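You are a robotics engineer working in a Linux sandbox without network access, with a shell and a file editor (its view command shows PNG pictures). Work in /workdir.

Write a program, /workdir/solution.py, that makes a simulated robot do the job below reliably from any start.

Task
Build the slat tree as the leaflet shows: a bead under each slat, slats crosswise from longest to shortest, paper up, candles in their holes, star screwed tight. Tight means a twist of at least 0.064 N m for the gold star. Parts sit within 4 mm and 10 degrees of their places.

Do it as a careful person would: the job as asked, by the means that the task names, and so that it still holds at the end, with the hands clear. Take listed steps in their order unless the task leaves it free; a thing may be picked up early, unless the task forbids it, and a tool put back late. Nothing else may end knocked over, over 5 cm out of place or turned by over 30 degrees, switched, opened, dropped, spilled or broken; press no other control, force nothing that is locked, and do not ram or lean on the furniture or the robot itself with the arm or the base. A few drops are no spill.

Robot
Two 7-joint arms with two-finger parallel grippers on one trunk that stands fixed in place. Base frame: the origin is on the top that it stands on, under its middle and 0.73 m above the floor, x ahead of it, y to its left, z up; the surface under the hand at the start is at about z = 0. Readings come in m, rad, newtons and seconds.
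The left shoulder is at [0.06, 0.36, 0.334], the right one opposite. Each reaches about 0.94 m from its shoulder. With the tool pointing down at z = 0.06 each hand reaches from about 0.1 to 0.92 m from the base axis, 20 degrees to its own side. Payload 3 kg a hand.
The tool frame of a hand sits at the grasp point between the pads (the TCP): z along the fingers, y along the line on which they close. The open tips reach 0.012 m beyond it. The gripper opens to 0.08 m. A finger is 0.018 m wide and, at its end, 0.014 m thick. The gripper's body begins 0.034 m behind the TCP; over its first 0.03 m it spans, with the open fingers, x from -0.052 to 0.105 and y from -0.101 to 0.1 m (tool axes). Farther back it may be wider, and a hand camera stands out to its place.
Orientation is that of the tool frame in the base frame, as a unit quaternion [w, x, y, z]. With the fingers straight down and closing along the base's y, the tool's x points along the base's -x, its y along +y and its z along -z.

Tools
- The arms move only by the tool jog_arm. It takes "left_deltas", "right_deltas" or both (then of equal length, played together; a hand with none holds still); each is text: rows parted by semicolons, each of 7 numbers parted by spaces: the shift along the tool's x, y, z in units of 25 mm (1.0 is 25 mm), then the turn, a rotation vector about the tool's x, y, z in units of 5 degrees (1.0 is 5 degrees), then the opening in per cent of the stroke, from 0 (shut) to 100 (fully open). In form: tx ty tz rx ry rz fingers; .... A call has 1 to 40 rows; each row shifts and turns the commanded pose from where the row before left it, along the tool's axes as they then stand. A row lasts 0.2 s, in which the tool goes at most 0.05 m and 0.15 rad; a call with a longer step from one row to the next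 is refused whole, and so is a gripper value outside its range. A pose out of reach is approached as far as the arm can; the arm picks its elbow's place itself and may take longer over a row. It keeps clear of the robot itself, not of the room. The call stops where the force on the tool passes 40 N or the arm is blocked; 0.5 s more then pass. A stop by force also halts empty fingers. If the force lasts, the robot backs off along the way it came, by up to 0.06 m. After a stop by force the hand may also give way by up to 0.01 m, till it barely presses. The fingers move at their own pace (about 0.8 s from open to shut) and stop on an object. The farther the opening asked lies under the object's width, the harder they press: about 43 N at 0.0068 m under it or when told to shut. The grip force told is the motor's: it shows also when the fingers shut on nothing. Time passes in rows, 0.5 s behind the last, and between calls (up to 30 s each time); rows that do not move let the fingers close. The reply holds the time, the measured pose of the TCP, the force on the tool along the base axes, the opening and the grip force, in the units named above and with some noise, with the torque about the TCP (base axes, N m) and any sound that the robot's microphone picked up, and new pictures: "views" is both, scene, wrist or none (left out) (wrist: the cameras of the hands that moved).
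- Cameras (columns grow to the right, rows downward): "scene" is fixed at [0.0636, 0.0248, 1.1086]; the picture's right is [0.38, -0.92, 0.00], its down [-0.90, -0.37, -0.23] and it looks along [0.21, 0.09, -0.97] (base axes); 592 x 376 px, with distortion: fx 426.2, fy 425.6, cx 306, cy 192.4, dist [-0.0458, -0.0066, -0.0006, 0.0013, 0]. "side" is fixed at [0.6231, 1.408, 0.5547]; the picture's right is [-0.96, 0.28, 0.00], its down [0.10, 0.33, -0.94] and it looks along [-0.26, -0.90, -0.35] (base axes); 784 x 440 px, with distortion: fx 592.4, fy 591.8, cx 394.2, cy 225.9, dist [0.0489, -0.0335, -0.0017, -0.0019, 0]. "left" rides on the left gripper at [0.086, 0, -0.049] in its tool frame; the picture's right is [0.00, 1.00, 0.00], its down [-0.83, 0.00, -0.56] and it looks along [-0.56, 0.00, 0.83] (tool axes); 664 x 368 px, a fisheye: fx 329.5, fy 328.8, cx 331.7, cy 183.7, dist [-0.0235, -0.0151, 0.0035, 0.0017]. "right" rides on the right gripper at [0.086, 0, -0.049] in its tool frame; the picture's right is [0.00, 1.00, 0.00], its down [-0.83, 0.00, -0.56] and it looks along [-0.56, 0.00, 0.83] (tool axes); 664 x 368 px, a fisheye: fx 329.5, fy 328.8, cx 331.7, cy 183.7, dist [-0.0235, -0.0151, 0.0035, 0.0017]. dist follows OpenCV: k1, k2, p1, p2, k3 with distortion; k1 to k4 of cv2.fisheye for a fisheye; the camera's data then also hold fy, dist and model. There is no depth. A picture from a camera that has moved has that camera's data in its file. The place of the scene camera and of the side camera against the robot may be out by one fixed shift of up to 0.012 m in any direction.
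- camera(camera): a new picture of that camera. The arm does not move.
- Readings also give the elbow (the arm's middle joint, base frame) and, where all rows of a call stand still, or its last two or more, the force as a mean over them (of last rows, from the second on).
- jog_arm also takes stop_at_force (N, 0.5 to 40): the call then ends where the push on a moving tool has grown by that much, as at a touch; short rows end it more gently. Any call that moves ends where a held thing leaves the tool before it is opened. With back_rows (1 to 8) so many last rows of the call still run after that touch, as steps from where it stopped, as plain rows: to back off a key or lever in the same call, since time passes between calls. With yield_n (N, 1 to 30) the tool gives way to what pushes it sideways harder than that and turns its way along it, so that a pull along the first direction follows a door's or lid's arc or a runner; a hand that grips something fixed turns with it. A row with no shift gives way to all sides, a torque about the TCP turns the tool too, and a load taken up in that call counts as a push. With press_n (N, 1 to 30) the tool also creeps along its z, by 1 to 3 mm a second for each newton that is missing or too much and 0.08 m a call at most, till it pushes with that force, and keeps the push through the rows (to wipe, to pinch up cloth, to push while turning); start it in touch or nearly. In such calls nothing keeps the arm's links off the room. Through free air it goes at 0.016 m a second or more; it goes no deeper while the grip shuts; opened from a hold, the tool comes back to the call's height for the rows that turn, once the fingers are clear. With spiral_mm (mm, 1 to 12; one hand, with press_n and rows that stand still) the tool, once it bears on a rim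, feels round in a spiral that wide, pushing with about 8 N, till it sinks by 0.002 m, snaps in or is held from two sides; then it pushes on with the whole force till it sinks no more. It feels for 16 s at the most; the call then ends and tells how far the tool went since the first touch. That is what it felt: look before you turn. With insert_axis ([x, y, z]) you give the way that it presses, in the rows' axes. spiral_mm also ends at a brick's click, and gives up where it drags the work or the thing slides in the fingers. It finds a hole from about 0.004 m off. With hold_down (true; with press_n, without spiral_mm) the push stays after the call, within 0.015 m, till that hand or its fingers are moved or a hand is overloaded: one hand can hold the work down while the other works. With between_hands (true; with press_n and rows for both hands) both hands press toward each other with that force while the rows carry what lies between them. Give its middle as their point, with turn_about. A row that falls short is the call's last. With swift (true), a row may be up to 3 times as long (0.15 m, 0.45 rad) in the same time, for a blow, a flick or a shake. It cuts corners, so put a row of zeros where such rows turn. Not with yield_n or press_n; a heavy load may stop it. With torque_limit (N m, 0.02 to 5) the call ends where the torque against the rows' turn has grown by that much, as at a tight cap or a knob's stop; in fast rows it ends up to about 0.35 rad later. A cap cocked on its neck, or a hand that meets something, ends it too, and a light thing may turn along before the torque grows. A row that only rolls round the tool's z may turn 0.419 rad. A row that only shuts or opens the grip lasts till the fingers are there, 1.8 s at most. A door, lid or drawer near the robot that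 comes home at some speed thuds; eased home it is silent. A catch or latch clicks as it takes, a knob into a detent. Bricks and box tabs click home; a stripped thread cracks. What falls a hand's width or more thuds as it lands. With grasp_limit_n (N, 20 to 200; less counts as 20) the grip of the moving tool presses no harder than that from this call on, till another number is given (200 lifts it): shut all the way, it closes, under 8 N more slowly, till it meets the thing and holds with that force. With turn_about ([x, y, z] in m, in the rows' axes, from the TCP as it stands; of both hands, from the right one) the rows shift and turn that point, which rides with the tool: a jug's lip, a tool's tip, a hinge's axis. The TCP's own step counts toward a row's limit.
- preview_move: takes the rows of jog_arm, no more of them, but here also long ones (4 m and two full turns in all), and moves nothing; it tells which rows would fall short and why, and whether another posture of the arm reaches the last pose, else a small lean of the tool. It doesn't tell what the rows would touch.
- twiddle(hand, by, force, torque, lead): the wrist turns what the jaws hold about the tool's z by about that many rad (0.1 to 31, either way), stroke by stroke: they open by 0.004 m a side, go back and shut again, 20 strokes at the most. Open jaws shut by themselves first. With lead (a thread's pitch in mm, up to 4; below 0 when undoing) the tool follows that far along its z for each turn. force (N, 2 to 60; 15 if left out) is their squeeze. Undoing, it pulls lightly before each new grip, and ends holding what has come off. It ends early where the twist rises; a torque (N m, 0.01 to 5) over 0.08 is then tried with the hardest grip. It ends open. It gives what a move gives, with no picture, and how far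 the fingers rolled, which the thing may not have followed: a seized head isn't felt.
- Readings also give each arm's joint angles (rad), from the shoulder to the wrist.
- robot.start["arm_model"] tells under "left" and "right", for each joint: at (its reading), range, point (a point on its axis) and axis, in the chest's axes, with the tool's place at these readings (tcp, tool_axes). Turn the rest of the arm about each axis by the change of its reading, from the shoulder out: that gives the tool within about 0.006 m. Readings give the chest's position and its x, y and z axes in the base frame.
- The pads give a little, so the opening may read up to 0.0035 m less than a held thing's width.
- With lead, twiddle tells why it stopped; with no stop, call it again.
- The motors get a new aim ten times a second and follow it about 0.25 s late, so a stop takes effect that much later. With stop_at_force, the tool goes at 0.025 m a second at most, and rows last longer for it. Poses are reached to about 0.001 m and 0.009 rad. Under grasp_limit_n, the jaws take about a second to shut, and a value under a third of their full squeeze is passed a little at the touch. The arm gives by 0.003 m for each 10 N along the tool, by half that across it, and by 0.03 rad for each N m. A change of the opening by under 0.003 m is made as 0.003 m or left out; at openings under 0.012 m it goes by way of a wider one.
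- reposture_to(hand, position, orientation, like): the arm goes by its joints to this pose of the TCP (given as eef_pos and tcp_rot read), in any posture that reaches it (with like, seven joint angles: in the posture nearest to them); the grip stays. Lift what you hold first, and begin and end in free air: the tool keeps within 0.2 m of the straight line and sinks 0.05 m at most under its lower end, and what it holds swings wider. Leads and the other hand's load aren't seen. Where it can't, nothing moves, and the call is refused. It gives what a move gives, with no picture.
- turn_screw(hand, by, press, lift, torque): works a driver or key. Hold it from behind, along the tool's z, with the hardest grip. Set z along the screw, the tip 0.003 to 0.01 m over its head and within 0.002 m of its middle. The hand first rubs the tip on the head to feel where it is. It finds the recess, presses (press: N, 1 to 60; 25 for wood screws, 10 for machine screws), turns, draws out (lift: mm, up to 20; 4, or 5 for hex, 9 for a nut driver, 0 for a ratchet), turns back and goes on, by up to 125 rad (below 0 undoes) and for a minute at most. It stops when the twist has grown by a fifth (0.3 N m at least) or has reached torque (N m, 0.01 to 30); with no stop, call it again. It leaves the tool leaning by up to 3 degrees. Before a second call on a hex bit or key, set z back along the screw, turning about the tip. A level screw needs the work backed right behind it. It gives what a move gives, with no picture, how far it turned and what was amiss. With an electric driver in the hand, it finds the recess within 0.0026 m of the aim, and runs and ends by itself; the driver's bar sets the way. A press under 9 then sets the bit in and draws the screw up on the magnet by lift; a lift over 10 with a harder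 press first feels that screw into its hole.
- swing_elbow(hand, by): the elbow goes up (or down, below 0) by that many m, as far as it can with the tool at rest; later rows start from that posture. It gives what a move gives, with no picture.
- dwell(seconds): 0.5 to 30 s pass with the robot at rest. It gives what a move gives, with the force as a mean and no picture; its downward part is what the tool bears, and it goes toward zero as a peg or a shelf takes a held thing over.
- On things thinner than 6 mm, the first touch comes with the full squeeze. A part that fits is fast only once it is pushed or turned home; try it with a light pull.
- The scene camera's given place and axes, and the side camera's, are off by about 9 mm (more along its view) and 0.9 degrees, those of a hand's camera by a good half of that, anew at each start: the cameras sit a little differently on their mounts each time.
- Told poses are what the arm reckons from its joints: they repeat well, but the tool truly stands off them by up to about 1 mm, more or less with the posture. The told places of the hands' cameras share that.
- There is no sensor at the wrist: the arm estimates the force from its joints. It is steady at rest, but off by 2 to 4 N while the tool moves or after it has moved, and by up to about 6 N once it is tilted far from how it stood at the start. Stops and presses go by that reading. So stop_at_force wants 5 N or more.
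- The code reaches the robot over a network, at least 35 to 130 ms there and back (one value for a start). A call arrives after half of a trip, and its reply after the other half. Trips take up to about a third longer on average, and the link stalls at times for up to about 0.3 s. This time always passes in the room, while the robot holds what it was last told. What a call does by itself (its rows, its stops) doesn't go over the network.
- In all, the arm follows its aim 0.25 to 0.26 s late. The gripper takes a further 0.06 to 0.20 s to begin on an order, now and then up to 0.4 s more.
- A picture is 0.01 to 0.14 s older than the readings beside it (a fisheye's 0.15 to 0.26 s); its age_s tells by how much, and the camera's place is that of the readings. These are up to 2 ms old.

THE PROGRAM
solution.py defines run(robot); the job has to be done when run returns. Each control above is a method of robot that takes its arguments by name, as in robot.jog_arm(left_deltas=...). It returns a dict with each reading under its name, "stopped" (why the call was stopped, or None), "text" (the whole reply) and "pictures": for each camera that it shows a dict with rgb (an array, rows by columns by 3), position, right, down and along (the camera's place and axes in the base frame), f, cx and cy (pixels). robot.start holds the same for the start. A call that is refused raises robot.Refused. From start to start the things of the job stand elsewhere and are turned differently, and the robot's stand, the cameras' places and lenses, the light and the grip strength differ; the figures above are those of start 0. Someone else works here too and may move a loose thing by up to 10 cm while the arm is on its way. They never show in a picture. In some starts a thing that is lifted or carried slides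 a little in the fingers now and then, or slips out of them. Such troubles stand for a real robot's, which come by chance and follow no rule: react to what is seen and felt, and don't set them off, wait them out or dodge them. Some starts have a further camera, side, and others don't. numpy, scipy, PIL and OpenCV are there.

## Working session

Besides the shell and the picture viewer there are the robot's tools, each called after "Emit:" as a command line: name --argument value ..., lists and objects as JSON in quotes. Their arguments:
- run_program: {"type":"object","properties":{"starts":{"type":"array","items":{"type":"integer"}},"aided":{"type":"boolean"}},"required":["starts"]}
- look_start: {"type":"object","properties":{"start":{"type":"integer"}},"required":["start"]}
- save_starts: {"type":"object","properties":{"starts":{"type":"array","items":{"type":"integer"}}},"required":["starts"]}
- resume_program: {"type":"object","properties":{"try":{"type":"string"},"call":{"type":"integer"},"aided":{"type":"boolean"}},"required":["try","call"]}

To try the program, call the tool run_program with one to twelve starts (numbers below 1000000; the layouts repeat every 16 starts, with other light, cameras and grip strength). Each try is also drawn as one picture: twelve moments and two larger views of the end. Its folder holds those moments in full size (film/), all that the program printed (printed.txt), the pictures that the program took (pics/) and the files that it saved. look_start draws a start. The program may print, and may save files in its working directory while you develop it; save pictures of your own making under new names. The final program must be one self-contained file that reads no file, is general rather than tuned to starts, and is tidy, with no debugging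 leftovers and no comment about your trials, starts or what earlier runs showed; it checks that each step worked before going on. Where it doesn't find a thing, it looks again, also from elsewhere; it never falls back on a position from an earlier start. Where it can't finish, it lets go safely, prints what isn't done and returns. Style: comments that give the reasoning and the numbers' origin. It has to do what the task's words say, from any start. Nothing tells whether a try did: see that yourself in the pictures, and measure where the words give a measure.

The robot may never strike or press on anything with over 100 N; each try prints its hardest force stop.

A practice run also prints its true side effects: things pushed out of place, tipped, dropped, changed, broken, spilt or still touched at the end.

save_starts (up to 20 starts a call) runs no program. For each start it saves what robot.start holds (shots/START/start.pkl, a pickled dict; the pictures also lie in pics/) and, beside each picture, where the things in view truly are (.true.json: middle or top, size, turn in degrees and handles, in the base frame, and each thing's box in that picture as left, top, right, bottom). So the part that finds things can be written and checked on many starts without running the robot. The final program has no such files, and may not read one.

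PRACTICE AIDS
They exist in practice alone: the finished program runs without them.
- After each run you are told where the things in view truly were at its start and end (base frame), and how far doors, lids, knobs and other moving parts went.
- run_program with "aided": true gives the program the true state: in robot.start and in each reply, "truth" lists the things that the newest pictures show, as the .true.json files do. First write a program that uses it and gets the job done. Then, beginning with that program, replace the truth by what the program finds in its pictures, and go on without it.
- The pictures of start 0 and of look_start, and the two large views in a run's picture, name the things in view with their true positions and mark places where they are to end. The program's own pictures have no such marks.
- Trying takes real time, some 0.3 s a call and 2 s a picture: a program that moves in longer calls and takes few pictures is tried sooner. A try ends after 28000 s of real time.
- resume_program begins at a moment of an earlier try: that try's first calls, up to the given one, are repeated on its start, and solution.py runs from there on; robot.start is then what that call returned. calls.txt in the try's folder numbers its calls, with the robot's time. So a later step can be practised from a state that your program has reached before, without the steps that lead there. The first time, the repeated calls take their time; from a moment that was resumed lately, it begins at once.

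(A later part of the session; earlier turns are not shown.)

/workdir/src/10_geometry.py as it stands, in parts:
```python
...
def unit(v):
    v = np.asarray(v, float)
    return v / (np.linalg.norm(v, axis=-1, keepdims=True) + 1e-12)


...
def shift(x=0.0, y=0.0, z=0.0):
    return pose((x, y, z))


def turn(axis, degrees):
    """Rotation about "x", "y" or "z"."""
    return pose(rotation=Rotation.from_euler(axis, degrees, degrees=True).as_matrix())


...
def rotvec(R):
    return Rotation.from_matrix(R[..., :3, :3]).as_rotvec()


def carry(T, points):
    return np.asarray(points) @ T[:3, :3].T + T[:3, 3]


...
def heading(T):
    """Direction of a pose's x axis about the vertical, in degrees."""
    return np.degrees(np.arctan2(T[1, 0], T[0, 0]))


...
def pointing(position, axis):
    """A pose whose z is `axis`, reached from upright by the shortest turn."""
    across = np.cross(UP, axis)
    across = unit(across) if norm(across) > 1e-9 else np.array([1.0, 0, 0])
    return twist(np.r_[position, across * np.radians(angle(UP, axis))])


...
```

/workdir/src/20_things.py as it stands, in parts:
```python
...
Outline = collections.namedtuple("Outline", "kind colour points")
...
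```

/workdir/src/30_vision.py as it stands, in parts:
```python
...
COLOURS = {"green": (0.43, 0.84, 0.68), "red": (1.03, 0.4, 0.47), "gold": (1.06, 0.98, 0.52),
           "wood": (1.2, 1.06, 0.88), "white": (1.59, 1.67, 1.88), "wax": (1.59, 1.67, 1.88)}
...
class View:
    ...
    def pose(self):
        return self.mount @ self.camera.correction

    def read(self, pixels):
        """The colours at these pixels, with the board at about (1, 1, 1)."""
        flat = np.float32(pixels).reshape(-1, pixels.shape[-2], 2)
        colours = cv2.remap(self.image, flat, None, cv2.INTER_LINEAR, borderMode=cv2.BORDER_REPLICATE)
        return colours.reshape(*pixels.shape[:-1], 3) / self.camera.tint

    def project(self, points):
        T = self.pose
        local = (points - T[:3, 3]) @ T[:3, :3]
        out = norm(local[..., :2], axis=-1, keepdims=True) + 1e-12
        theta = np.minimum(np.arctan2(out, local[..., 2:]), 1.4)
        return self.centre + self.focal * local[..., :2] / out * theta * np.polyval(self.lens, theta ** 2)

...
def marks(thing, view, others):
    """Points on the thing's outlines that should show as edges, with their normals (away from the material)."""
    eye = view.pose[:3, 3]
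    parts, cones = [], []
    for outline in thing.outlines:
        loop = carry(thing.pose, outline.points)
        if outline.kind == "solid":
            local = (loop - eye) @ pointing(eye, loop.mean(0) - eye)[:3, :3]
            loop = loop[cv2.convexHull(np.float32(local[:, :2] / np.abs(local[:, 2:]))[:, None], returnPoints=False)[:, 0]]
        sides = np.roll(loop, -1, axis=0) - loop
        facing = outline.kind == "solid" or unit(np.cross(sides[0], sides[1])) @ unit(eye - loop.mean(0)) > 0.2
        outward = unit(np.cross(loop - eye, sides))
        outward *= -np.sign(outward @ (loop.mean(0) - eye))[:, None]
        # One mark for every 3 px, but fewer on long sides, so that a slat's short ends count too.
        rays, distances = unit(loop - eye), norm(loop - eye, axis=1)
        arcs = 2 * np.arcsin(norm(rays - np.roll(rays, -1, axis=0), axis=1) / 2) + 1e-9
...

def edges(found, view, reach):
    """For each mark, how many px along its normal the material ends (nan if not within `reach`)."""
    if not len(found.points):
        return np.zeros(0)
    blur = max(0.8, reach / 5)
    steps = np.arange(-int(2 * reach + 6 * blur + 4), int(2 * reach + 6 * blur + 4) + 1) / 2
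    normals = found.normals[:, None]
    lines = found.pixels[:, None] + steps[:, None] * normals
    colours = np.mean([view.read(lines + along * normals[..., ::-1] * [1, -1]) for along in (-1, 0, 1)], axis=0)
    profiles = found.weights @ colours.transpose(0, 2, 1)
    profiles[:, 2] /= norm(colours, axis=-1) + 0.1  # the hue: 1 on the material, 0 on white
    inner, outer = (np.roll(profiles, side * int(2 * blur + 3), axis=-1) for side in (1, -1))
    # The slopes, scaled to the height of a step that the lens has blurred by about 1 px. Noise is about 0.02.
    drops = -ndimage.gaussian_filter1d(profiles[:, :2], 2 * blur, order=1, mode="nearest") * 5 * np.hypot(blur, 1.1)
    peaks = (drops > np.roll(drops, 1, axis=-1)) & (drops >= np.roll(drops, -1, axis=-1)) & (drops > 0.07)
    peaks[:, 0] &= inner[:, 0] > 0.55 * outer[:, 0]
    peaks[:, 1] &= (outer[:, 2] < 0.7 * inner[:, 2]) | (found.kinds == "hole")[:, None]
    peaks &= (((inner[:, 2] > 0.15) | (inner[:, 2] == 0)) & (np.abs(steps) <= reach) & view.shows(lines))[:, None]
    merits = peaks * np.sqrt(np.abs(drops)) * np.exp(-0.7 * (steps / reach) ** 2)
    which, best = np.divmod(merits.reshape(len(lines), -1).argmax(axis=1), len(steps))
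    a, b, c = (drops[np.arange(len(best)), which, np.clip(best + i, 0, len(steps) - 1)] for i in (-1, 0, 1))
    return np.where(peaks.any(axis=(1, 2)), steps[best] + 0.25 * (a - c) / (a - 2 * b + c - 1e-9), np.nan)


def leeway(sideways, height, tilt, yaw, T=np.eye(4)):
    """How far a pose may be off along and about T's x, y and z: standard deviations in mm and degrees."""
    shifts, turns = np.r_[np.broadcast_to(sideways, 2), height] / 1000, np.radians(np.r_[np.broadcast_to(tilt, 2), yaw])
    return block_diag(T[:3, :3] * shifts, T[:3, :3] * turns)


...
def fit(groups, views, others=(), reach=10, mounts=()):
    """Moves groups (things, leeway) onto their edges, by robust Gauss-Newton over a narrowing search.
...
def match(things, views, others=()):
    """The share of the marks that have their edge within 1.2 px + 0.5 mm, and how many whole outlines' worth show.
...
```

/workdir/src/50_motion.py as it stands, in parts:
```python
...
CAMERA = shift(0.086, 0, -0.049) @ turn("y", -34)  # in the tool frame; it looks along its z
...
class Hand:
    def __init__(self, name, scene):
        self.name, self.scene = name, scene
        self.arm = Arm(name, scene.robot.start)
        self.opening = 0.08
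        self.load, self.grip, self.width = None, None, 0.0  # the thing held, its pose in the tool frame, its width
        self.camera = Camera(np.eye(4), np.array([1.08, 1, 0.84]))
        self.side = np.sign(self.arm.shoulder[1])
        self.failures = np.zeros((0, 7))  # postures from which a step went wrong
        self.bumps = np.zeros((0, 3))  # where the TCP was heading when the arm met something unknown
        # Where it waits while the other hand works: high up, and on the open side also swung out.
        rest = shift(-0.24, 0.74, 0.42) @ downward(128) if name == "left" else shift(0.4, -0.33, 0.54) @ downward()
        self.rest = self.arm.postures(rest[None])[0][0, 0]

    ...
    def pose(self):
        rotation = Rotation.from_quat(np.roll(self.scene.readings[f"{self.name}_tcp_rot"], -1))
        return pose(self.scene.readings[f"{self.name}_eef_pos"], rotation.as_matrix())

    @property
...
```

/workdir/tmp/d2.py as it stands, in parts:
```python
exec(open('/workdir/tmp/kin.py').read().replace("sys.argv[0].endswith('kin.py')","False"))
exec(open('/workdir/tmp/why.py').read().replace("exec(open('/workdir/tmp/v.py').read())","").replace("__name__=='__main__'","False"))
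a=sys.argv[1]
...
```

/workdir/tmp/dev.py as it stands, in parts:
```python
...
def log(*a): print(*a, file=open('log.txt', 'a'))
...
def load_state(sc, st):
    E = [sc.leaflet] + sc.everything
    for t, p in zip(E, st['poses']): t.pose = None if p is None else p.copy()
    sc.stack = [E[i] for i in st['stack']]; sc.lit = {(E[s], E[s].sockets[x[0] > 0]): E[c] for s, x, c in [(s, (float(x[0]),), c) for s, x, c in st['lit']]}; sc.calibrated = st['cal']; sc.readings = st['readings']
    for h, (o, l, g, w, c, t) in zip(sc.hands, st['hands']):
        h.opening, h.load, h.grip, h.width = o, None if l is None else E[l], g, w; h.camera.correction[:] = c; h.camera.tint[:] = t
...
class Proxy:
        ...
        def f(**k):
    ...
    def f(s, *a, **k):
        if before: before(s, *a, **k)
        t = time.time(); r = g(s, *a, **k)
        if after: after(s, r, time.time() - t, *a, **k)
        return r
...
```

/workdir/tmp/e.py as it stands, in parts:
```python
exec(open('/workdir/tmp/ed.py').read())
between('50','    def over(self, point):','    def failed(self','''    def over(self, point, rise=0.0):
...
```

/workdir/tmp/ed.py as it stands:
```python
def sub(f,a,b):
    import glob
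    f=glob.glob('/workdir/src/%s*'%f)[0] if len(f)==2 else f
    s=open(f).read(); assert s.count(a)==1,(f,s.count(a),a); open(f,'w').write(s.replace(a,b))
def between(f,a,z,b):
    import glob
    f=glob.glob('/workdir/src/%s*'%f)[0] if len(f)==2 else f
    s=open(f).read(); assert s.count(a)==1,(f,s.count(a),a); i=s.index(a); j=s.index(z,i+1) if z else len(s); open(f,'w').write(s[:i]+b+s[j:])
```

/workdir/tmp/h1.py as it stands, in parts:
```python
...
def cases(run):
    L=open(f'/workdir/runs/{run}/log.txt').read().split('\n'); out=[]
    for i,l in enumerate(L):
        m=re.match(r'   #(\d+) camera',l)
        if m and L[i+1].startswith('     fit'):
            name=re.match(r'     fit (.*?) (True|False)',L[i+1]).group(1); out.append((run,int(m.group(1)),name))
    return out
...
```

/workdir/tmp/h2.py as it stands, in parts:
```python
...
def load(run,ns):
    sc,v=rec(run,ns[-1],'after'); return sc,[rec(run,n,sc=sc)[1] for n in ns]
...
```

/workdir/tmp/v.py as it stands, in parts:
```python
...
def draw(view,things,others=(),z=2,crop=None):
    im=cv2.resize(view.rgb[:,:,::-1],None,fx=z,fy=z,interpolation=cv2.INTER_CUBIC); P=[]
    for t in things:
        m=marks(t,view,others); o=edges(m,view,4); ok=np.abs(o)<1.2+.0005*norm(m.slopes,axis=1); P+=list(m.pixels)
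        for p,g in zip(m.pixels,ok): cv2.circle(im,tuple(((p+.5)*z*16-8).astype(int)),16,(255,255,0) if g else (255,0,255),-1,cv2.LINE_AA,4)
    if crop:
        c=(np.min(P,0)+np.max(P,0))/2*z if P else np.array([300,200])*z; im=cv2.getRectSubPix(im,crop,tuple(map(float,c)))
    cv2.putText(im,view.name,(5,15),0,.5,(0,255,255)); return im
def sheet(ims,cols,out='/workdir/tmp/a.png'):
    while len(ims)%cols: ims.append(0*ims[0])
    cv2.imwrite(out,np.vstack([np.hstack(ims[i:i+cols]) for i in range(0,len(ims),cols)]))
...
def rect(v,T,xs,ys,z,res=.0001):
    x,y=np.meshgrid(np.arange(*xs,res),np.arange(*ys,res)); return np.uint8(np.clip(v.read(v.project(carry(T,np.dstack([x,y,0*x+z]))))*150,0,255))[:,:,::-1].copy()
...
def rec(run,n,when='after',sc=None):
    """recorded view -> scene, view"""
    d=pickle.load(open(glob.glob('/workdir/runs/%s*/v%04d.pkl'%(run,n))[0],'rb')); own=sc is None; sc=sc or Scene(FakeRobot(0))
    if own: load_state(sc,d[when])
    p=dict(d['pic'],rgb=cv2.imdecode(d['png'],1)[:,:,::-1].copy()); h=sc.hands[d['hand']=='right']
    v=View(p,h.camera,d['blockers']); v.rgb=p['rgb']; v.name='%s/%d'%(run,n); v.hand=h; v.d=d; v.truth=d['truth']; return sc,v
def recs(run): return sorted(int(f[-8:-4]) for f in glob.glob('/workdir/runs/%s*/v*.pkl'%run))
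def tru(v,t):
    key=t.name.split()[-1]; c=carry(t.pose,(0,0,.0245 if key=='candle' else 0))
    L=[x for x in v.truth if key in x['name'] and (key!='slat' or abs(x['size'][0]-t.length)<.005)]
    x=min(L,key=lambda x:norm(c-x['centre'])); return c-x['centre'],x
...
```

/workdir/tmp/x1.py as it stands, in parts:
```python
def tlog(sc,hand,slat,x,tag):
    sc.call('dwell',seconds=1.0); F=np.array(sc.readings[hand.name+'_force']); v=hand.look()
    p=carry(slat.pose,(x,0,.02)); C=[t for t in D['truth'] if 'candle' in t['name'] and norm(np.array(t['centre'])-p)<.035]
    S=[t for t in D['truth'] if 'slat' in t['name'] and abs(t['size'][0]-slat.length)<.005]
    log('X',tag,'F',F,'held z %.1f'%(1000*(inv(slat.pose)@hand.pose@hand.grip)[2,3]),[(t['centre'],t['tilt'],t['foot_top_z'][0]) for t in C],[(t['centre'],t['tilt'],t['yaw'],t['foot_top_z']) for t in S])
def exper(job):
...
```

View /workdir/tmp/a.png

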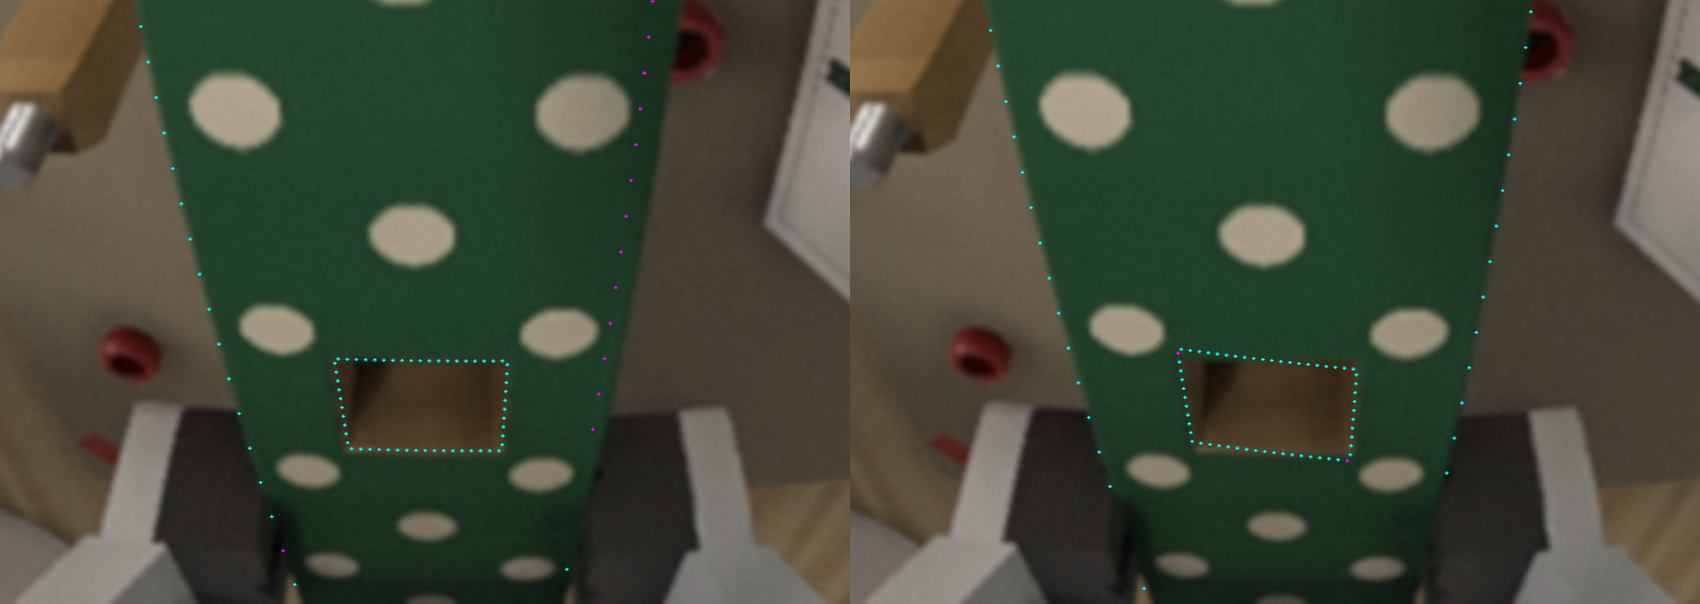

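```bash
cd /workdir && cat > tmp/t5.py <<'E'
exec(open('/workdir/tmp/v.py').read())
ims=[]
for run,k in (('043_start64',10),('043_start64',13),('043_start60',11),('043_start66',14)):
    n=recs(run)[k]; sc,v=rec(run,n); load_state(sc,pickle.load(open('/workdir/runs/%s/v%04d.pkl'%(run,recs(run)[20]),'rb'))['after']); sc2,_=rec(run,n); h=sc2.hands[v.d['hand']=='right']
    z=3; im=cv2.resize(v.rgb[:,:,::-1],None,fx=z,fy=z,interpolation=cv2.INTER_CUBIC)
    for s in (-1,1):
        P=np.array([(x,s*(h.gap/2+y),zz) for x in (-.009,.009) for y in (0,.014) for zz in (-.008,.012)])
        for p in v.project(carry(h.pose,P)): cv2.circle(im,tuple(((p+.5)*z).astype(int)),3,(0,255,255),-1)
    print(run,n,h.name,h.gap); ims.append(im[260*z:,100*z:564*z])
sheet(ims,1)
E
python tmp/t5.py
```

```text
043_start64 42 left 0.08
043_start64 53 right 0.08
043_start60 46 left 0.0801
043_start66 56 right 0.0801
```

View /workdir/tmp/a.png

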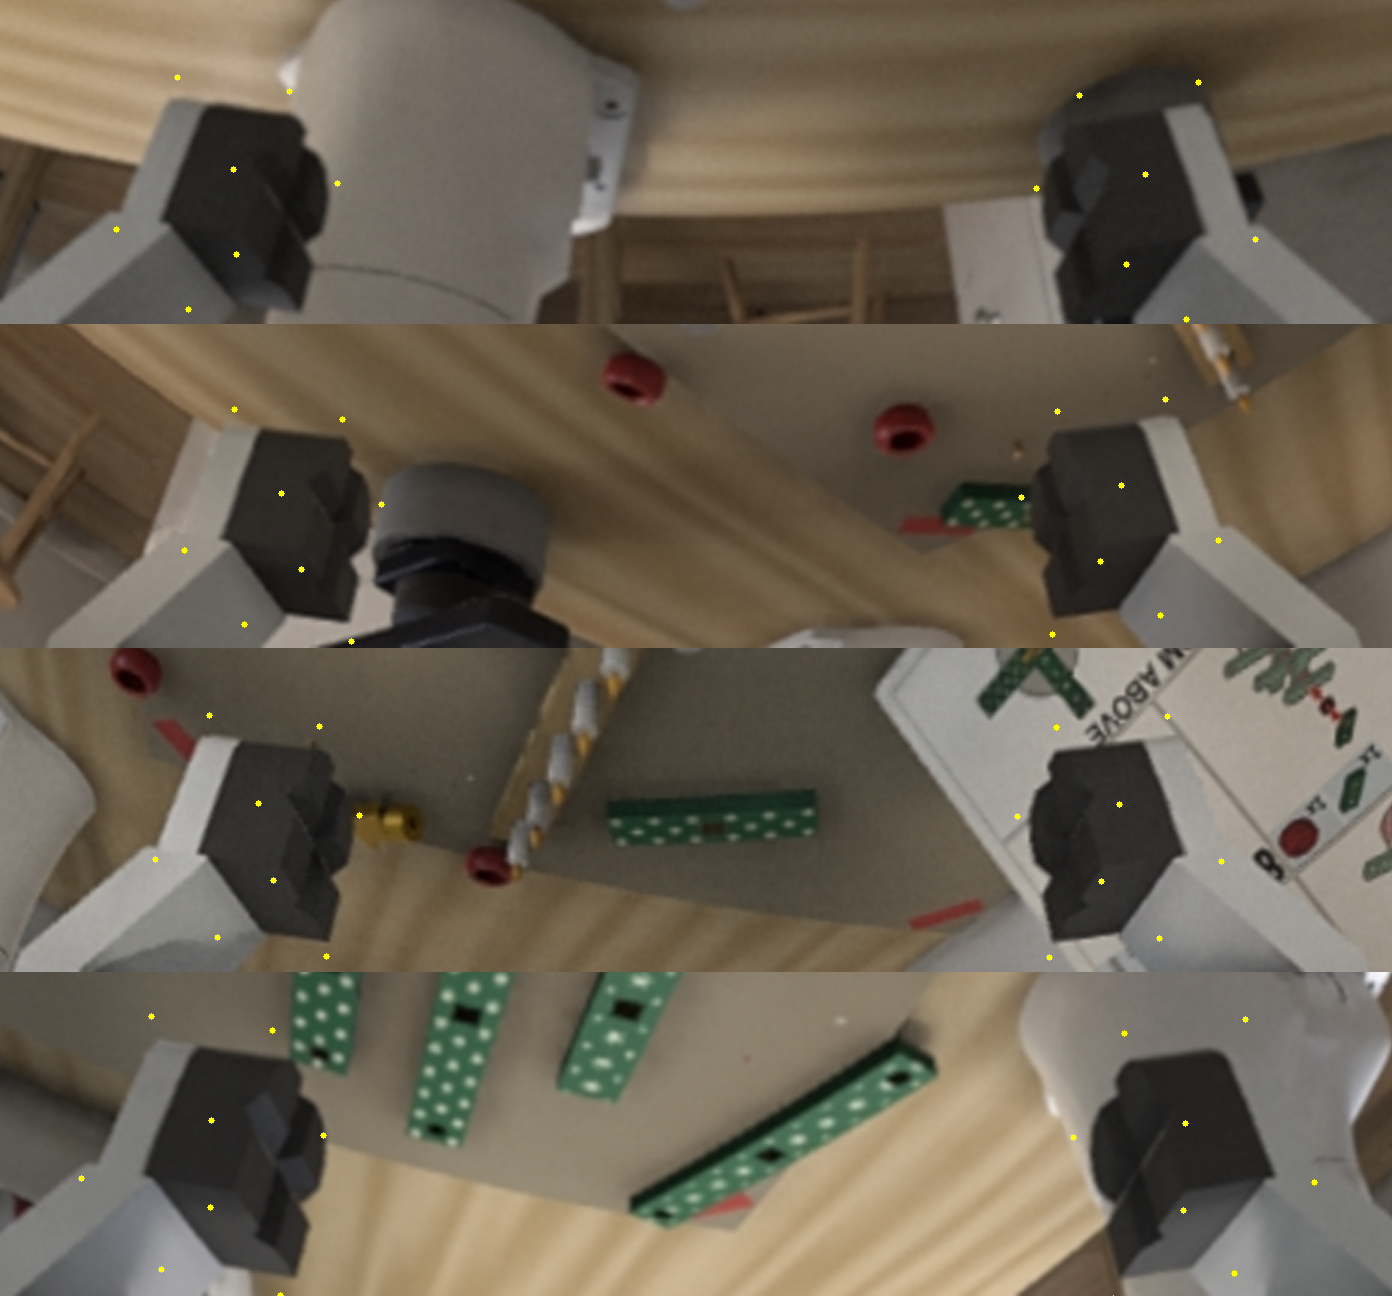

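```bash
cd /workdir && cat > tmp/p1.py <<'E'
exec(open('/workdir/tmp/v.py').read())
import re
COLOURS['black']=(.3,.3,.3)
_c=contrasts
def contrasts(o):
    return np.array([-np.ones(3)/3,np.zeros(3),np.zeros(3)]) if o.colour=='black' else _c(o)
import inspect
src=open('/workdir/src/30_vision.py').read(); src=src[src.index('def edges'):src.index('def leeway')].replace("peaks[:, 0] &= inner[:, 0] > 0.55 * outer[:, 0]","peaks[:, 0] &= (inner[:, 0] > 0.55 * outer[:, 0]) | (found.kinds == 'black')[:, None]"); exec(src)
class Pad(Thing):
    name,colour='pad','black'
def shape(x,y0,y1,z0,z1): return [Outline('solid','black',np.array(list(itertools.product((-x,x),(y0,y1),(z0,z1)))))]
def closeviews(run):
    L=open(f'/workdir/runs/{run}/log.txt').read(); L=L[L.index('cams'):L.index('STEP')]; ns=[int(x) for x in re.findall(r'#(\d+) camera',L)]
    ck=pickle.load(open(f'/workdir/runs/{run}/ck.pkl','rb')); cal=[h[4] for h in ck[min(ck)]['hands']]; out={}
    for n in ns[:6]:
        sc,v=rec(run,n,'before'); v.camera.correction[:]=cal[v.hand.name=='right']; v.blockers=[]; v.tool=v.hand.pose; v.gap=v.hand.gap; out.setdefault(v.hand.name,[]).append(v)
    return out
def pads(v,dims):
    P=[Pad(v.tool@turn('z',a)@shift(y=v.gap/2)) for a in (0,180)]
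    for p in P: p.outlines=shape(*dims)
    return P
if __name__=='__main__':
  dims=np.array([8.5,.8,10.2,-7.5,9.5])/1000; ims=[]
  for run in sorted(f.split('/')[-1] for f in glob.glob('/workdir/runs/04[13]_start*')):
    for name,V in closeviews(run).items():
        D=[]
        for v in V:
            P=pads(v,dims); p0=P[0].pose
            for r in (10,5): fit([(P,leeway(5,5,.01,.3,v.tool))],[v],reach=r)
            mid=(P[0].place+P[1].place)/2; D.append(np.r_[(mid-v.tool[:3,3])@v.pose[:3,:3]*1000,match(P,[v]).share])
            if len(ims)<4 and v is V[0]: ims.append(draw(v,P,z=3)[260*3:,300:1692])
        print(run,name,np.median(D,0),np.std(D,0))
  sheet(ims,1)
E
python tmp/p1.py
```

```text
041_start48 left [ 0.06 -0.76  1.67  0.76] [0.36 0.39 0.13 0.02]
041_start48 right [ 0.61 -0.54  1.98  0.78] [0.73 0.42 0.61 0.02]
041_start49 left [ 0.37 -0.31  2.33  0.7 ] [0.45 0.39 0.51 0.09]
041_start49 right [ 0.19 -0.27  2.53  0.77] [0.71 0.67 0.33 0.05]
041_start50 left [ 0.33 -0.92  1.81  0.78] [0.49 0.38 0.25 0.04]
041_start50 right [0.24 0.44 1.71 0.81] [0.92 1.02 0.54 0.02]
041_start52 left [ 0.5  -0.92  2.34  0.77] [0.47 0.32 0.26 0.03]
041_start52 right [ 0.59 -0.51  2.51  0.78] [0.82 0.6  0.4  0.02]
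041_start53 left [-0.03 -0.51  2.17  0.77] [0.48 0.32 0.17 0.06]
041_start53 right [ 0.04 -0.95  1.87  0.85] [0.78 0.78 0.06 0.08]
041_start54 left [-0.04 -0.74  2.31  0.74] [0.57 0.42 0.2  0.01]
041_start54 right [-0.07 -0.21  1.71  0.8 ] [0.83 0.74 0.42 0.03]
041_start55 left [ 0.17 -0.14  1.69  0.78] [0.63 0.45 0.36 0.03]
041_start55 right [-0.58 -0.37  2.53  0.8 ] [1.11 0.57 0.75 0.03]
041_start56 right [ 0.42 -0.28  1.9   0.83] [0.85 0.76 0.32 0.06]
041_start57 left [ 0.31 -0.52  2.02  0.83] [0.44 0.4  0.2  0.05]
041_start57 right [-0.03 -0.4   2.54  0.76] [0.76 0.87 0.53 0.05]
041_start58 left [0.01 0.09 1.91 0.85] [0.38 0.57 0.09 0.02]
041_start58 right [ 0.09 -0.51  2.82  0.77] [0.77 0.87 0.43 0.01]
041_start59 left [ 0.18 -0.21  2.2   0.84] [0.52 0.19 0.4  0.06]
041_start59 right [-0.36 -0.53  2.8   0.81] [0.99 0.86 0.48 0.04]
041_start67 left [-0.22 -0.28  2.65  0.82] [0.55 0.25 0.48 0.08]
041_start67 right [-0.02 -0.15  1.39  0.74] [0.82 0.63 0.48 0.08]
043_start60 left [ 0.33 -0.75  2.4   0.73] [0.46 0.49 0.11 0.08]
043_start60 right [ 0.48 -0.35  2.79  0.81] [0.87 0.91 0.34 0.08]
043_start61 left [ 0.62 -0.94  2.57  0.79] [0.55 0.57 0.33 0.03]
043_start61 right [ 0.02 -0.55  2.19  0.81] [0.95 0.86 0.41 0.07]
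043_start62 left [ 0.07 -0.45  2.31  0.84] [0.49 0.55 0.44 0.02]
043_start62 right [-0.04 -1.04  2.06  0.72] [0.97 0.63 0.54 0.07]
043_start63 left [ 0.29 -0.5   2.3   0.84] [0.32 0.62 0.55 0.05]
043_start63 right [ 0.37 -0.12  1.61  0.84] [0.9  0.62 0.73 0.09]
043_start64 left [ 0.11 -0.56  2.61  0.76] [0.35 0.25 0.31 0.01]
043_start64 right [-0.06 -0.48  2.68  0.76] [0.67 0.53 0.4  0.05]
043_start65 left [ 0.04 -0.41  2.04  0.77] [0.48 0.41 0.23 0.05]
043_start65 right [-0.54 -0.12  1.91  0.81] [1.04 0.64 0.49 0.05]
043_start66 left [ 0.18 -0.41  2.51  0.81] [0.42 0.28 0.35 0.05]
043_start66 right [-0.29 -0.36  3.2   0.82] [0.83 0.74 0.4  0.03]
043_start70 left [ 0.38 -0.49  2.01  0.78] [0.51 0.26 0.22 0.03]
043_start70 right [0.04 0.13 2.14 0.84] [0.78 0.63 0.58 0.02]
043_start72 right [ 0.36 -0.71  2.86  0.72] [0.56 0.46 0.31 0.01]
043_start73 left [ 0.3  -0.83  2.3   0.82] [0.49 0.46 0.29 0.06]
043_start73 right [-0.08 -0.2   2.5   0.81] [1.01 0.86 0.64 0.03]
043_start75 left [-0.09 -0.59  1.95  0.83] [0.63 0.59 0.48 0.06]
043_start75 right [ 0.74 -0.59  1.96  0.77] [1.04 0.72 0.52 0.03]
043_start83 left [ 0.15 -0.66  2.37  0.7 ] [0.15 0.49 0.35 0.08]
043_start83 right [ 0.03 -0.37  2.56  0.79] [0.63 0.63 0.52 0.06]
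```

View /workdir/tmp/a.png

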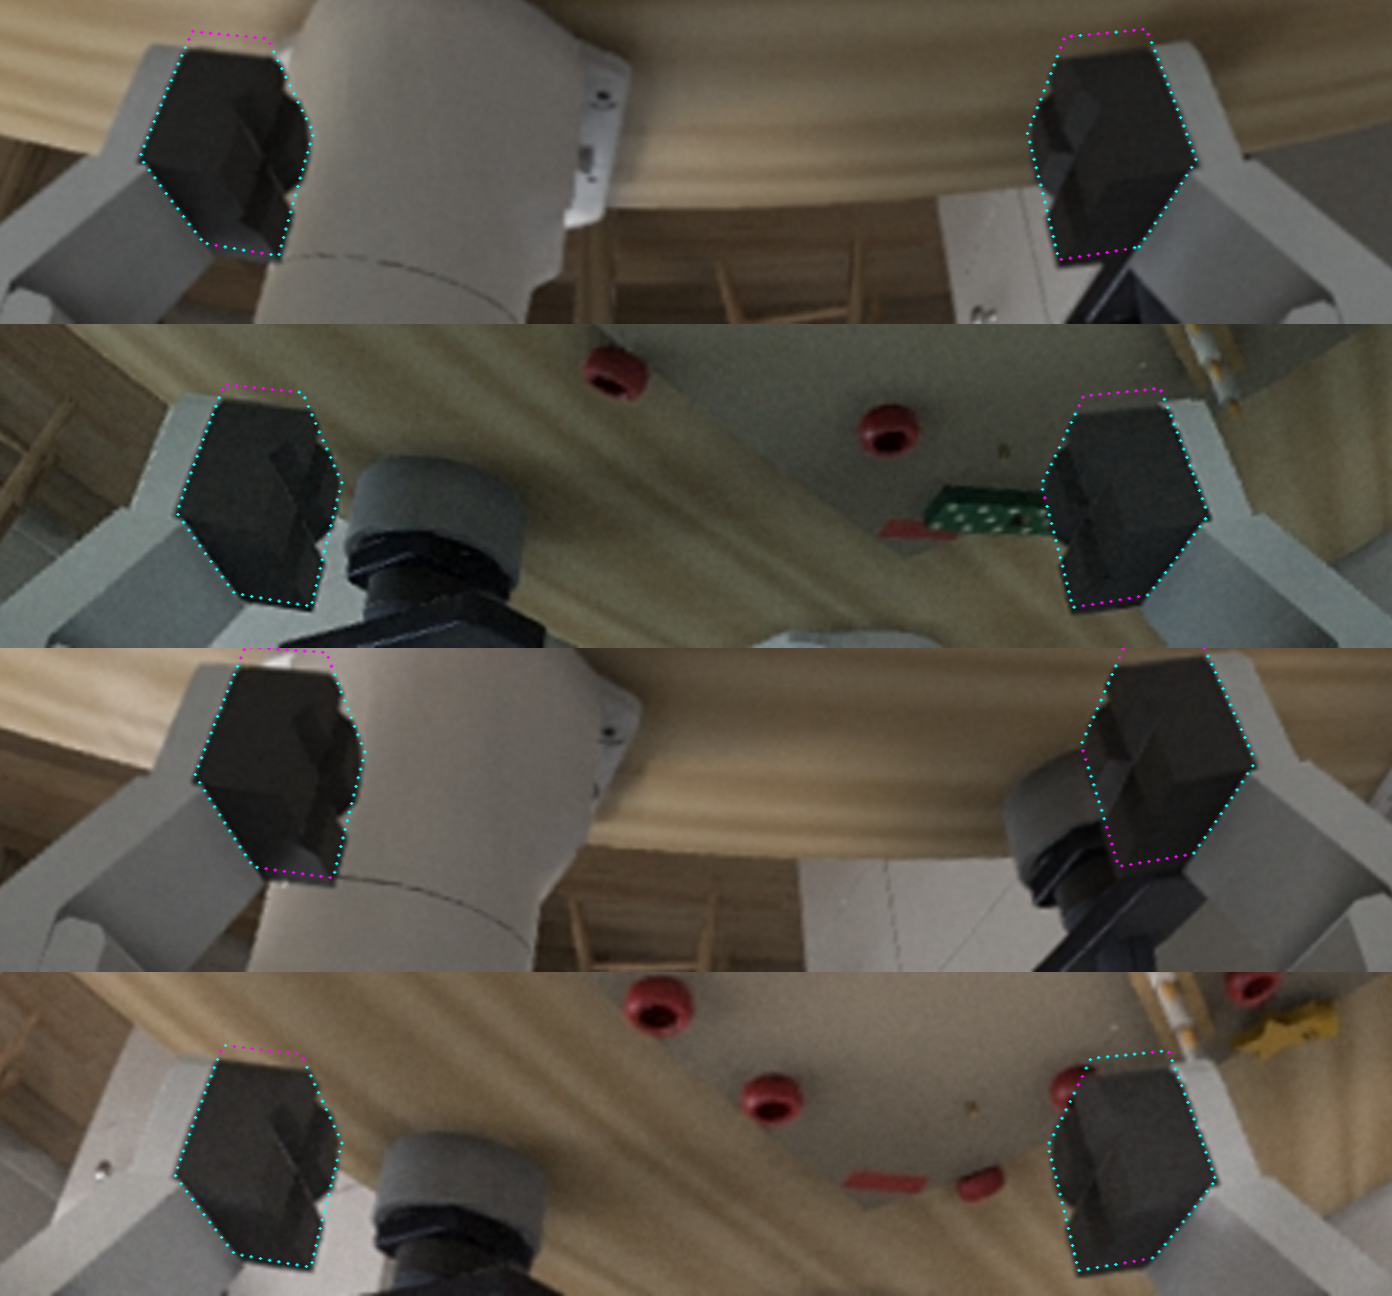

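```bash
cd /workdir && cat > tmp/t5.py <<'E'
exec(open('/workdir/tmp/p1.py').read().replace("__name__=='__main__'","False"))
for run in ('043_start64','043_start60'):
  for name,V in closeviews(run).items():
    for v in V:
        d=inv(CAMERA)@inv(v.tool)@v.mount; print(run,name,'world',(v.mount[:3,3]-(v.tool@CAMERA)[:3,3])*1000,'cam',d[:3,3]*1000,np.degrees(rotvec(d)))
for run in ('043_start64',):
  for n in recs(run)[::9][:25]:
    sc,v=rec(run,n,'before'); h=v.hand; d=inv(CAMERA)@inv(h.pose)@v.mount; print(n,h.name,h.pose[:3,3],'world',(v.mount[:3,3]-(h.pose@CAMERA)[:3,3])*1000,'cam',d[:3,3]*1000,np.degrees(rotvec(d)))
E
python tmp/t5.py
```

```text
043_start64 left world [-0.39  0.23 -0.7 ] cam [ 0.06 -0.23  0.8 ] [-0.13 -0.23 90.16]
043_start64 left world [-0.29  0.43 -0.51] cam [ 0.71 -0.04  0.14] [-0.16 -0.25 90.06]
043_start64 left world [-0.43  0.32 -0.16] cam [0.04 0.54 0.17] [-0.09 -0.21 90.01]
043_start64 right world [0.32 0.77 0.42] cam [ 0.43 -0.22 -0.8 ] [-0.17 -0.15 90.17]
043_start64 right world [0.13 0.97 0.49] cam [-0.98 -0.47  0.08] [-0.01 -0.19 90.03]
043_start64 right world [0.16 1.11 0.43] cam [-0.23  1.12 -0.36] [-0.11 -0.3  90.03]
043_start60 left world [ 0.3   0.61 -0.07] cam [ 0.2  -0.65 -0.05] [-0.13 -0.17 90.1 ]
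043_start60 left world [-0.06  0.56 -0.44] cam [0.7  0.14 0.06] [-0.27 -0.27 90.08]
043_start60 left world [-0.29  0.44 -0.19] cam [-0.02  0.5   0.24] [-0.1  -0.26 90.09]
043_start60 right world [0.62 0.82 0.46] cam [ 0.6  -0.07 -0.96] [-0.17 -0.19 89.93]
043_start60 right world [0.51 0.71 0.64] cam [-0.78 -0.72 -0.25] [ 0.05 -0.26 90.09]
043_start60 right world [0.64 0.91 0.57] cam [-0.69  1.02 -0.22] [-0.16 -0.24 90.07]
5 left [0.34 0.35 0.42] world [-0.2   0.15 -0.33] cam [0.35 0.15 0.16] [-0.07 -0.21 90.15]
36 right [0.33 0.02 0.34] world [0.38 1.12 0.72] cam [-1.26 -0.18 -0.52] [-0.05 -0.1  90.2 ]
79 right [0.34 0.19 0.25] world [0.2  0.96 0.22] cam [ 0.12  0.94 -0.33] [-0.19 -0.33 90.09]
128 left [0.31 0.34 0.33] world [-0.48  0.35 -0.3 ] cam [-0.12  0.54  0.38] [-0.18 -0.16 90.1 ]
166 left [0.4  0.21 0.24] world [-0.33  0.17 -0.45] cam [ 0.41 -0.3   0.28] [-0.2  -0.23 90.12]
204 right [0.31 0.12 0.33] world [0.66 0.8  0.13] cam [ 0.57  0.79 -0.39] [-0.17 -0.19 90.07]
248 left [0.35 0.43 0.34] world [-0.25  0.54 -0.55] cam [0.29 0.53 0.53] [-0.13 -0.22 89.97]
283 right [0.24 0.13 0.31] world [0.46 0.98 0.29] cam [-0.55  0.44  0.87] [-0.14 -0.2  90.04]
318 right [0.33 0.02 0.34] world [0.19 0.73 0.3 ] cam [-0.79 -0.06 -0.18] [-0.15 -0.25 90.12]
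361 left [0.36 0.42 0.34] world [ 0.09  0.38 -0.35] cam [ 0.04 -0.39  0.35] [-0.18 -0.16 90.08]
402 right [0.48 0.11 0.08] world [0.12 1.28 0.84] cam [-0.94  1.15 -0.37] [-0.18 -0.24 90.13]
462 left [0.44 0.5  0.08] world [-0.56  0.6  -0.2 ] cam [-0.39  0.56  0.5 ] [ 0.   -0.26 90.06]
524 right [0.17 0.04 0.08] world [0.05 1.   0.48] cam [-0.19 -1.03 -0.37] [-0.07 -0.21 90.13]
583 right [0.4  0.23 0.24] world [0.43 0.93 0.19] cam [-0.9  -0.39  0.36] [-0.12 -0.24 90.  ]
638 left [0.41 0.03 0.11] world [-0.12  0.35 -0.37] cam [ 0.12 -0.14  0.49] [-0.11 -0.23 90.17]
686 right [0.27 0.23 0.16] world [0.12 0.74 0.34] cam [-0.35  0.74 -0.09] [-0.15 -0.21 90.1 ]
735 right [0.36 0.15 0.15] world [-0.02  1.04  0.28] cam [-0.81  0.02  0.7 ] [-0.03 -0.36 90.05]
783 right [ 0.47 -0.07  0.46] world [0.21 1.02 0.33] cam [-0.32  0.83  0.64] [-0.29 -0.26 90.  ]
830 right [0.36 0.23 0.26] world [0.04 1.05 0.4 ] cam [-0.16 -1.05 -0.37] [-0.07 -0.24 90.09]
877 right [0.36 0.24 0.26] world [0.52 0.71 0.56] cam [-0.86  0.58 -0.11] [-0.1  -0.21 90.  ]
907 right [0.36 0.23 0.25] world [0.12 0.73 0.3 ] cam [-0.1   0.73 -0.3 ] [-0.2  -0.29 90.07]
939 right [0.36 0.24 0.26] world [0.39 1.17 0.31] cam [-0.15 -1.23 -0.27] [-0.13 -0.19 90.16]
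969 right [0.36 0.24 0.25] world [0.01 1.24 0.47] cam [-1.   -0.86  0.11] [-0.03 -0.14 90.17]
999 right [0.36 0.24 0.25] world [-0.09  1.21  0.55] cam [-1.3  -0.16  0.22] [-0.11 -0.18 90.03]
1032 right [0.36 0.24 0.25] world [0.35 1.02 0.2 ] cam [ 0.15 -1.03 -0.34] [-0.08 -0.17 90.13]
```

```bash
cd /workdir && cat > tmp/t5.py <<'E'
exec(open('/workdir/tmp/v.py').read())
import re
ims=[]
for run in ('043_start64','043_start60','043_start62','043_start83','043_start65','041_start48'):
    L=open(f'/workdir/runs/{run}/log.txt').read().split('\n')
    for i,l in enumerate(L):
        m=re.match(r'   #(\d+) camera',l)
        if m and L[i+1].startswith('     fit 230'):
            sc,v=rec(run,int(m.group(1)))
            if v.hand.load: break
    t=v.hand.load; d,x=tru(v,t); T=pose(x['centre'])@turn('z',heading(t.pose))
    if (v.pose[:3,3]-t.place)@T[:3,0]<0: T=T@turn('z',180)
    print(run,v.name,v.hand.name,carry(inv(T),v.pose[:3,3])*1000,d*1000,v.focal,v.lens,x['tilt'],x['foot_top_z'])
    im=rect(v,T,(-.03,.07),(-.02,.02),.006,.0001)
    for y in (50,350): cv2.line(im,(0,y),(1000,y),(0,255,255))
    cv2.rectangle(im,(300-64,200-64),(364,264),(0,255,255)); cv2.putText(im,run,(5,20),0,.6,(0,0,255)); ims.append(cv2.resize(im,None,fx=.7,fy=.7,interpolation=cv2.INTER_AREA))
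sheet(ims,2)
E
python tmp/t5.py
```

```text
043_start64 043_start64/97 left [66.37 -2.16 50.55] [0.46 5.39 2.86] [329.5 328.8] [ 0.    0.   -0.02 -0.02  1.  ] 0 [0.232, 0.245]
043_start60 043_start60/95 left [82.87 -0.48 57.66] [-0.32  0.02  0.21] [329.5 328.8] [ 0.    0.   -0.02 -0.02  1.  ] 0 [0.233, 0.245]
043_start62 043_start62/121 left [80.23  4.08 68.36] [0.55 0.24 0.33] [329.5 328.8] [ 0.    0.   -0.02 -0.02  1.  ] 1 [0.232, 0.245]
043_start83 043_start83/153 right [73.16 -1.91 52.36] [0.37 2.1  0.86] [329.5 328.8] [ 0.    0.   -0.02 -0.02  1.  ] 0 [0.232, 0.245]
043_start65 043_start65/115 left [72.99 -2.2  56.48] [ 0.27 -0.74  0.34] [329.5 328.8] [ 0.    0.   -0.02 -0.02  1.  ] 0 [0.233, 0.245]
041_start48 041_start48/99 left [73.37 -4.59 57.7 ] [-0.21  0.18  0.82] [329.5 328.8] [ 0.    0.   -0.02 -0.02  1.  ] 0 [0.232, 0.245]
```

View /workdir/tmp/a.png

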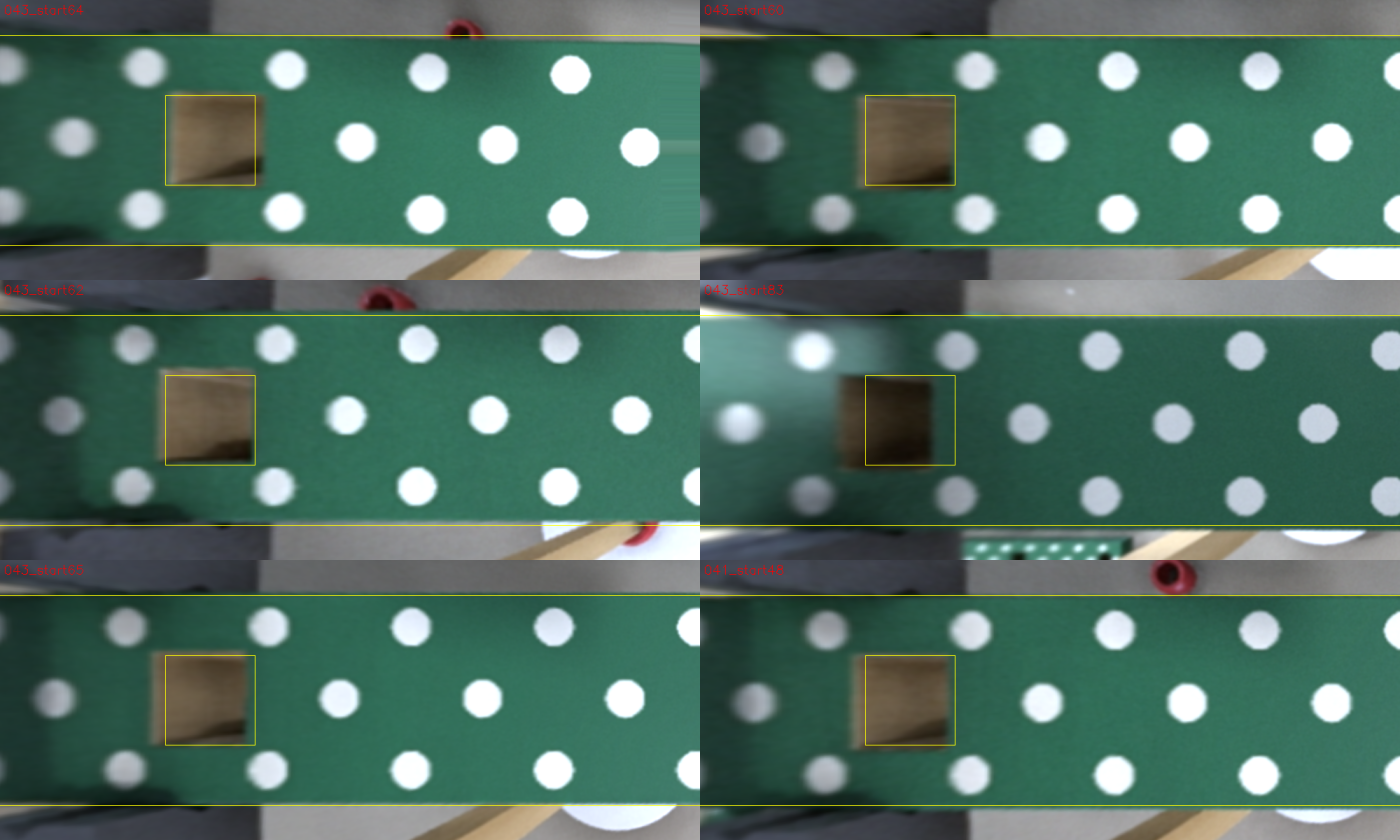

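```bash
cd /workdir && cat > tmp/e1.py <<'E'
exec(open('/workdir/tmp/ed.py').read())
sub('30',"local = (loop - eye) @ pointing(eye, loop.mean(0) - eye)[:3, :3]","local = (loop - eye) @ pointing(eye, unit(loop - eye).mean(0))[:3, :3]")
sub('50','''        self.side = np.sign''','''        self.offsets = []  # the TCP's readings stand about 1 mm off the told places of the hand's camera, always the same way
        self.side = np.sign''')
sub('50','''        return pose(self.scene.readings[f"{self.name}_eef_pos"], rotation.as_matrix())
''','''        return pose(self.scene.readings[f"{self.name}_eef_pos"] + self.offset, rotation.as_matrix())
''')
E
python - <<'E'
exec(open('/workdir/tmp/ed.py').read())
sub('30',"local = (loop - eye) @ pointing(eye, loop.mean(0) - eye)[:3, :3]","local = (loop - eye) @ pointing(eye, unit(loop - eye).mean(0))[:3, :3]")
E
export OMP_NUM_THREADS=1; R=$(cd runs; ls -d 043_start*); timeout 280 python tmp/h1.py held $R | grep -v "^     .*candle" | cut -c1-200;  timeout 280 python tmp/h1.py again $R | cut -c1-200
```

```text
bead 69 ok 69 mean [ 0.13 -0.03  0.84] sd [1.44 0.93 0.88] tilt rms 1.4 share pct [0.68 0.71 0.88 0.95] fits 2.0
     043.66/239 bead True [-4.4 -0.1 -1.9] tilt 1/3 0.68 0.68 0.66 0.56 0.67 0.68
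     043.66/245 bead True [-4.3 -0.6 -1.7] tilt 1/3 0.63 0.65 0.67 0.57 0.53 0.63
slat 82 ok 81 mean [-0.05 -0.19  0.57] sd [0.84 0.66 0.52] tilt rms 1.2 share pct [0.39 0.78 0.84 0.94] fits 2.7
     043.66/94 230 mm slat False [54.6  1.3 -0.2] tilt 0/0 0.38 0.29 0.38 0.10 0.19 0.38
candle 69 ok 69 mean [-1.53 -0.14 -0.35] sd [2.27 0.81 0.49] tilt rms 2.4 share pct [0.67 0.73 0.79 0.87] fits 1.5
star 9 ok 9 mean [0. 0. 0.] sd [0. 0. 0.] tilt rms 0.0 share pct [0.86 0.87 0.88 0.95] fits 1.0
043_start60 bea1.6/1.6 2300.1/0.3 bea-0.2/1.4 200-0.3/0.1 bea2.7/1.5 1700.1/0.1 bea0.8/1.0 140-0.8/0.5 bea-0.3/0.0 110-1.4/0.6 bea0.1/0.9 80 -0.5/0.6
043_start61 bea2.5/1.7 230-0.2/-0.1 bea-1.9/-0.2 200-0.2/1.0 bea0.2/0.4 170-0.3/0.7 bea1.4/1.1 140-0.0/1.6 bea2.6/1.9 1101.3/1.3 bea-1.3/-0.0 80 -0.5/0.1
043_start62 bea1.6/0.9 2300.3/0.3 bea-0.0/1.7 200-0.8/2.3 bea1.6/0.7 1700.1/0.5 bea-1.1/-0.1 1400.8/0.9 bea-1.3/-0.2 1100.8/1.3 bea0.7/1.8 80 -1.9/-0.5
043_start63 2300.8/1.5 bea0.9/1.1 200-1.7/0.6 bea0.8/1.5 170-0.5/-0.0 bea1.6/1.7 1400.9/0.7 bea0.1/1.5 bea2.1/1.4 1100.8/0.1 bea1.6/2.0 80 -1.6/0.5
043_start64 230-0.1/0.1 2300.6/0.4 bea-1.0/-0.1 200-1.1/0.1 bea0.6/1.8 170-0.8/0.5 bea-0.4/0.3 1400.1/0.3 bea-0.5/1.2 1100.4/0.2 bea-0.2/1.9 80 -0.4/1.1
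043_start65 bea0.5/0.9 230-0.7/0.3 bea0.1/0.9 200-0.0/1.0 bea0.8/1.3 1701.1/0.6 bea0.3/1.2 1400.6/0.7 bea-2.1/-0.4 110-0.7/0.9 bea2.2/0.4 80 -0.4/0.7
043_start66 230-1.3/0.4 bea1.4/1.5 2000.2/1.5 bea-0.5/1.3 170-0.6/0.9 bea-4.4/-1.9 bea-4.3/-1.7 140-1.4/0.2 bea-0.6/0.6 1100.4/0.4 bea0.1/1.0 80 1.0/0.7
043_start70 bea2.3/1.6
043_start72 bea1.5/1.6 2300.9/0.0 bea1.1/1.3 200-0.4/-0.0 bea1.0/1.6 170-0.1/0.1 bea0.5/2.1 140-0.9/0.8 bea0.6/1.5 1102.2/1.7 bea1.3/1.5 80 -0.3/-0.3
043_start73 2300.6/0.2 bea-1.0/-1.1 200-0.9/0.2 bea0.7/-0.3 1700.1/0.9 bea-1.1/0.9 1400.7/0.2 bea-0.8/-0.2 110-0.0/0.8 1100.4/0.3 bea-0.8/0.4 80 0.3/0.5
043_start75 bea-0.1/1.2 230-0.6/2.4 bea0.8/1.1 200-0.3/1.4 bea-0.2/1.7 1700.9/0.7 bea-0.7/-0.7 140-0.7/0.3 bea1.2/1.6 1101.6/0.9 bea-2.7/-0.2 80 0.5/0.3
043_start83 bea-0.3/0.7 230-2.1/0.8 bea-1.9/0.6 200-0.7/0.4 bea-0.6/1.3 170-1.5/0.6 bea-1.3/-0.3 140-0.5/0.9 bea-0.2/1.4 110-0.9/0.5 bea0.2/1.1 80 -0.6/0.7
bead 75 ok 75 mean [-0.49 -0.09 -0.56] sd [0.92 0.87 0.57] tilt rms 1.0 share pct [0.84 0.92 0.98 0.98] fits 1.0
     043.66/230 bead True [-3.6 -0.8 -3. ] tilt 3/0 0.98
slat 72 ok 72 mean [-0.4  -0.06  0.01] sd [0.81 0.59 0.1 ] tilt rms 0.1 share pct [0.9  0.93 0.94 0.96] fits 1.0
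candle 67 ok 67 mean [ 1.08 -0.18  0.  ] sd [0.97 0.72 0.  ] tilt rms 0.0 share pct [0.75 0.8  0.89 0.94] fits 1.0
star 17 ok 17 mean [0. 0. 0.] sd [0. 0. 0.] tilt rms 0.0 share pct [0.88 0.89 0.93 0.97] fits 1.1
```

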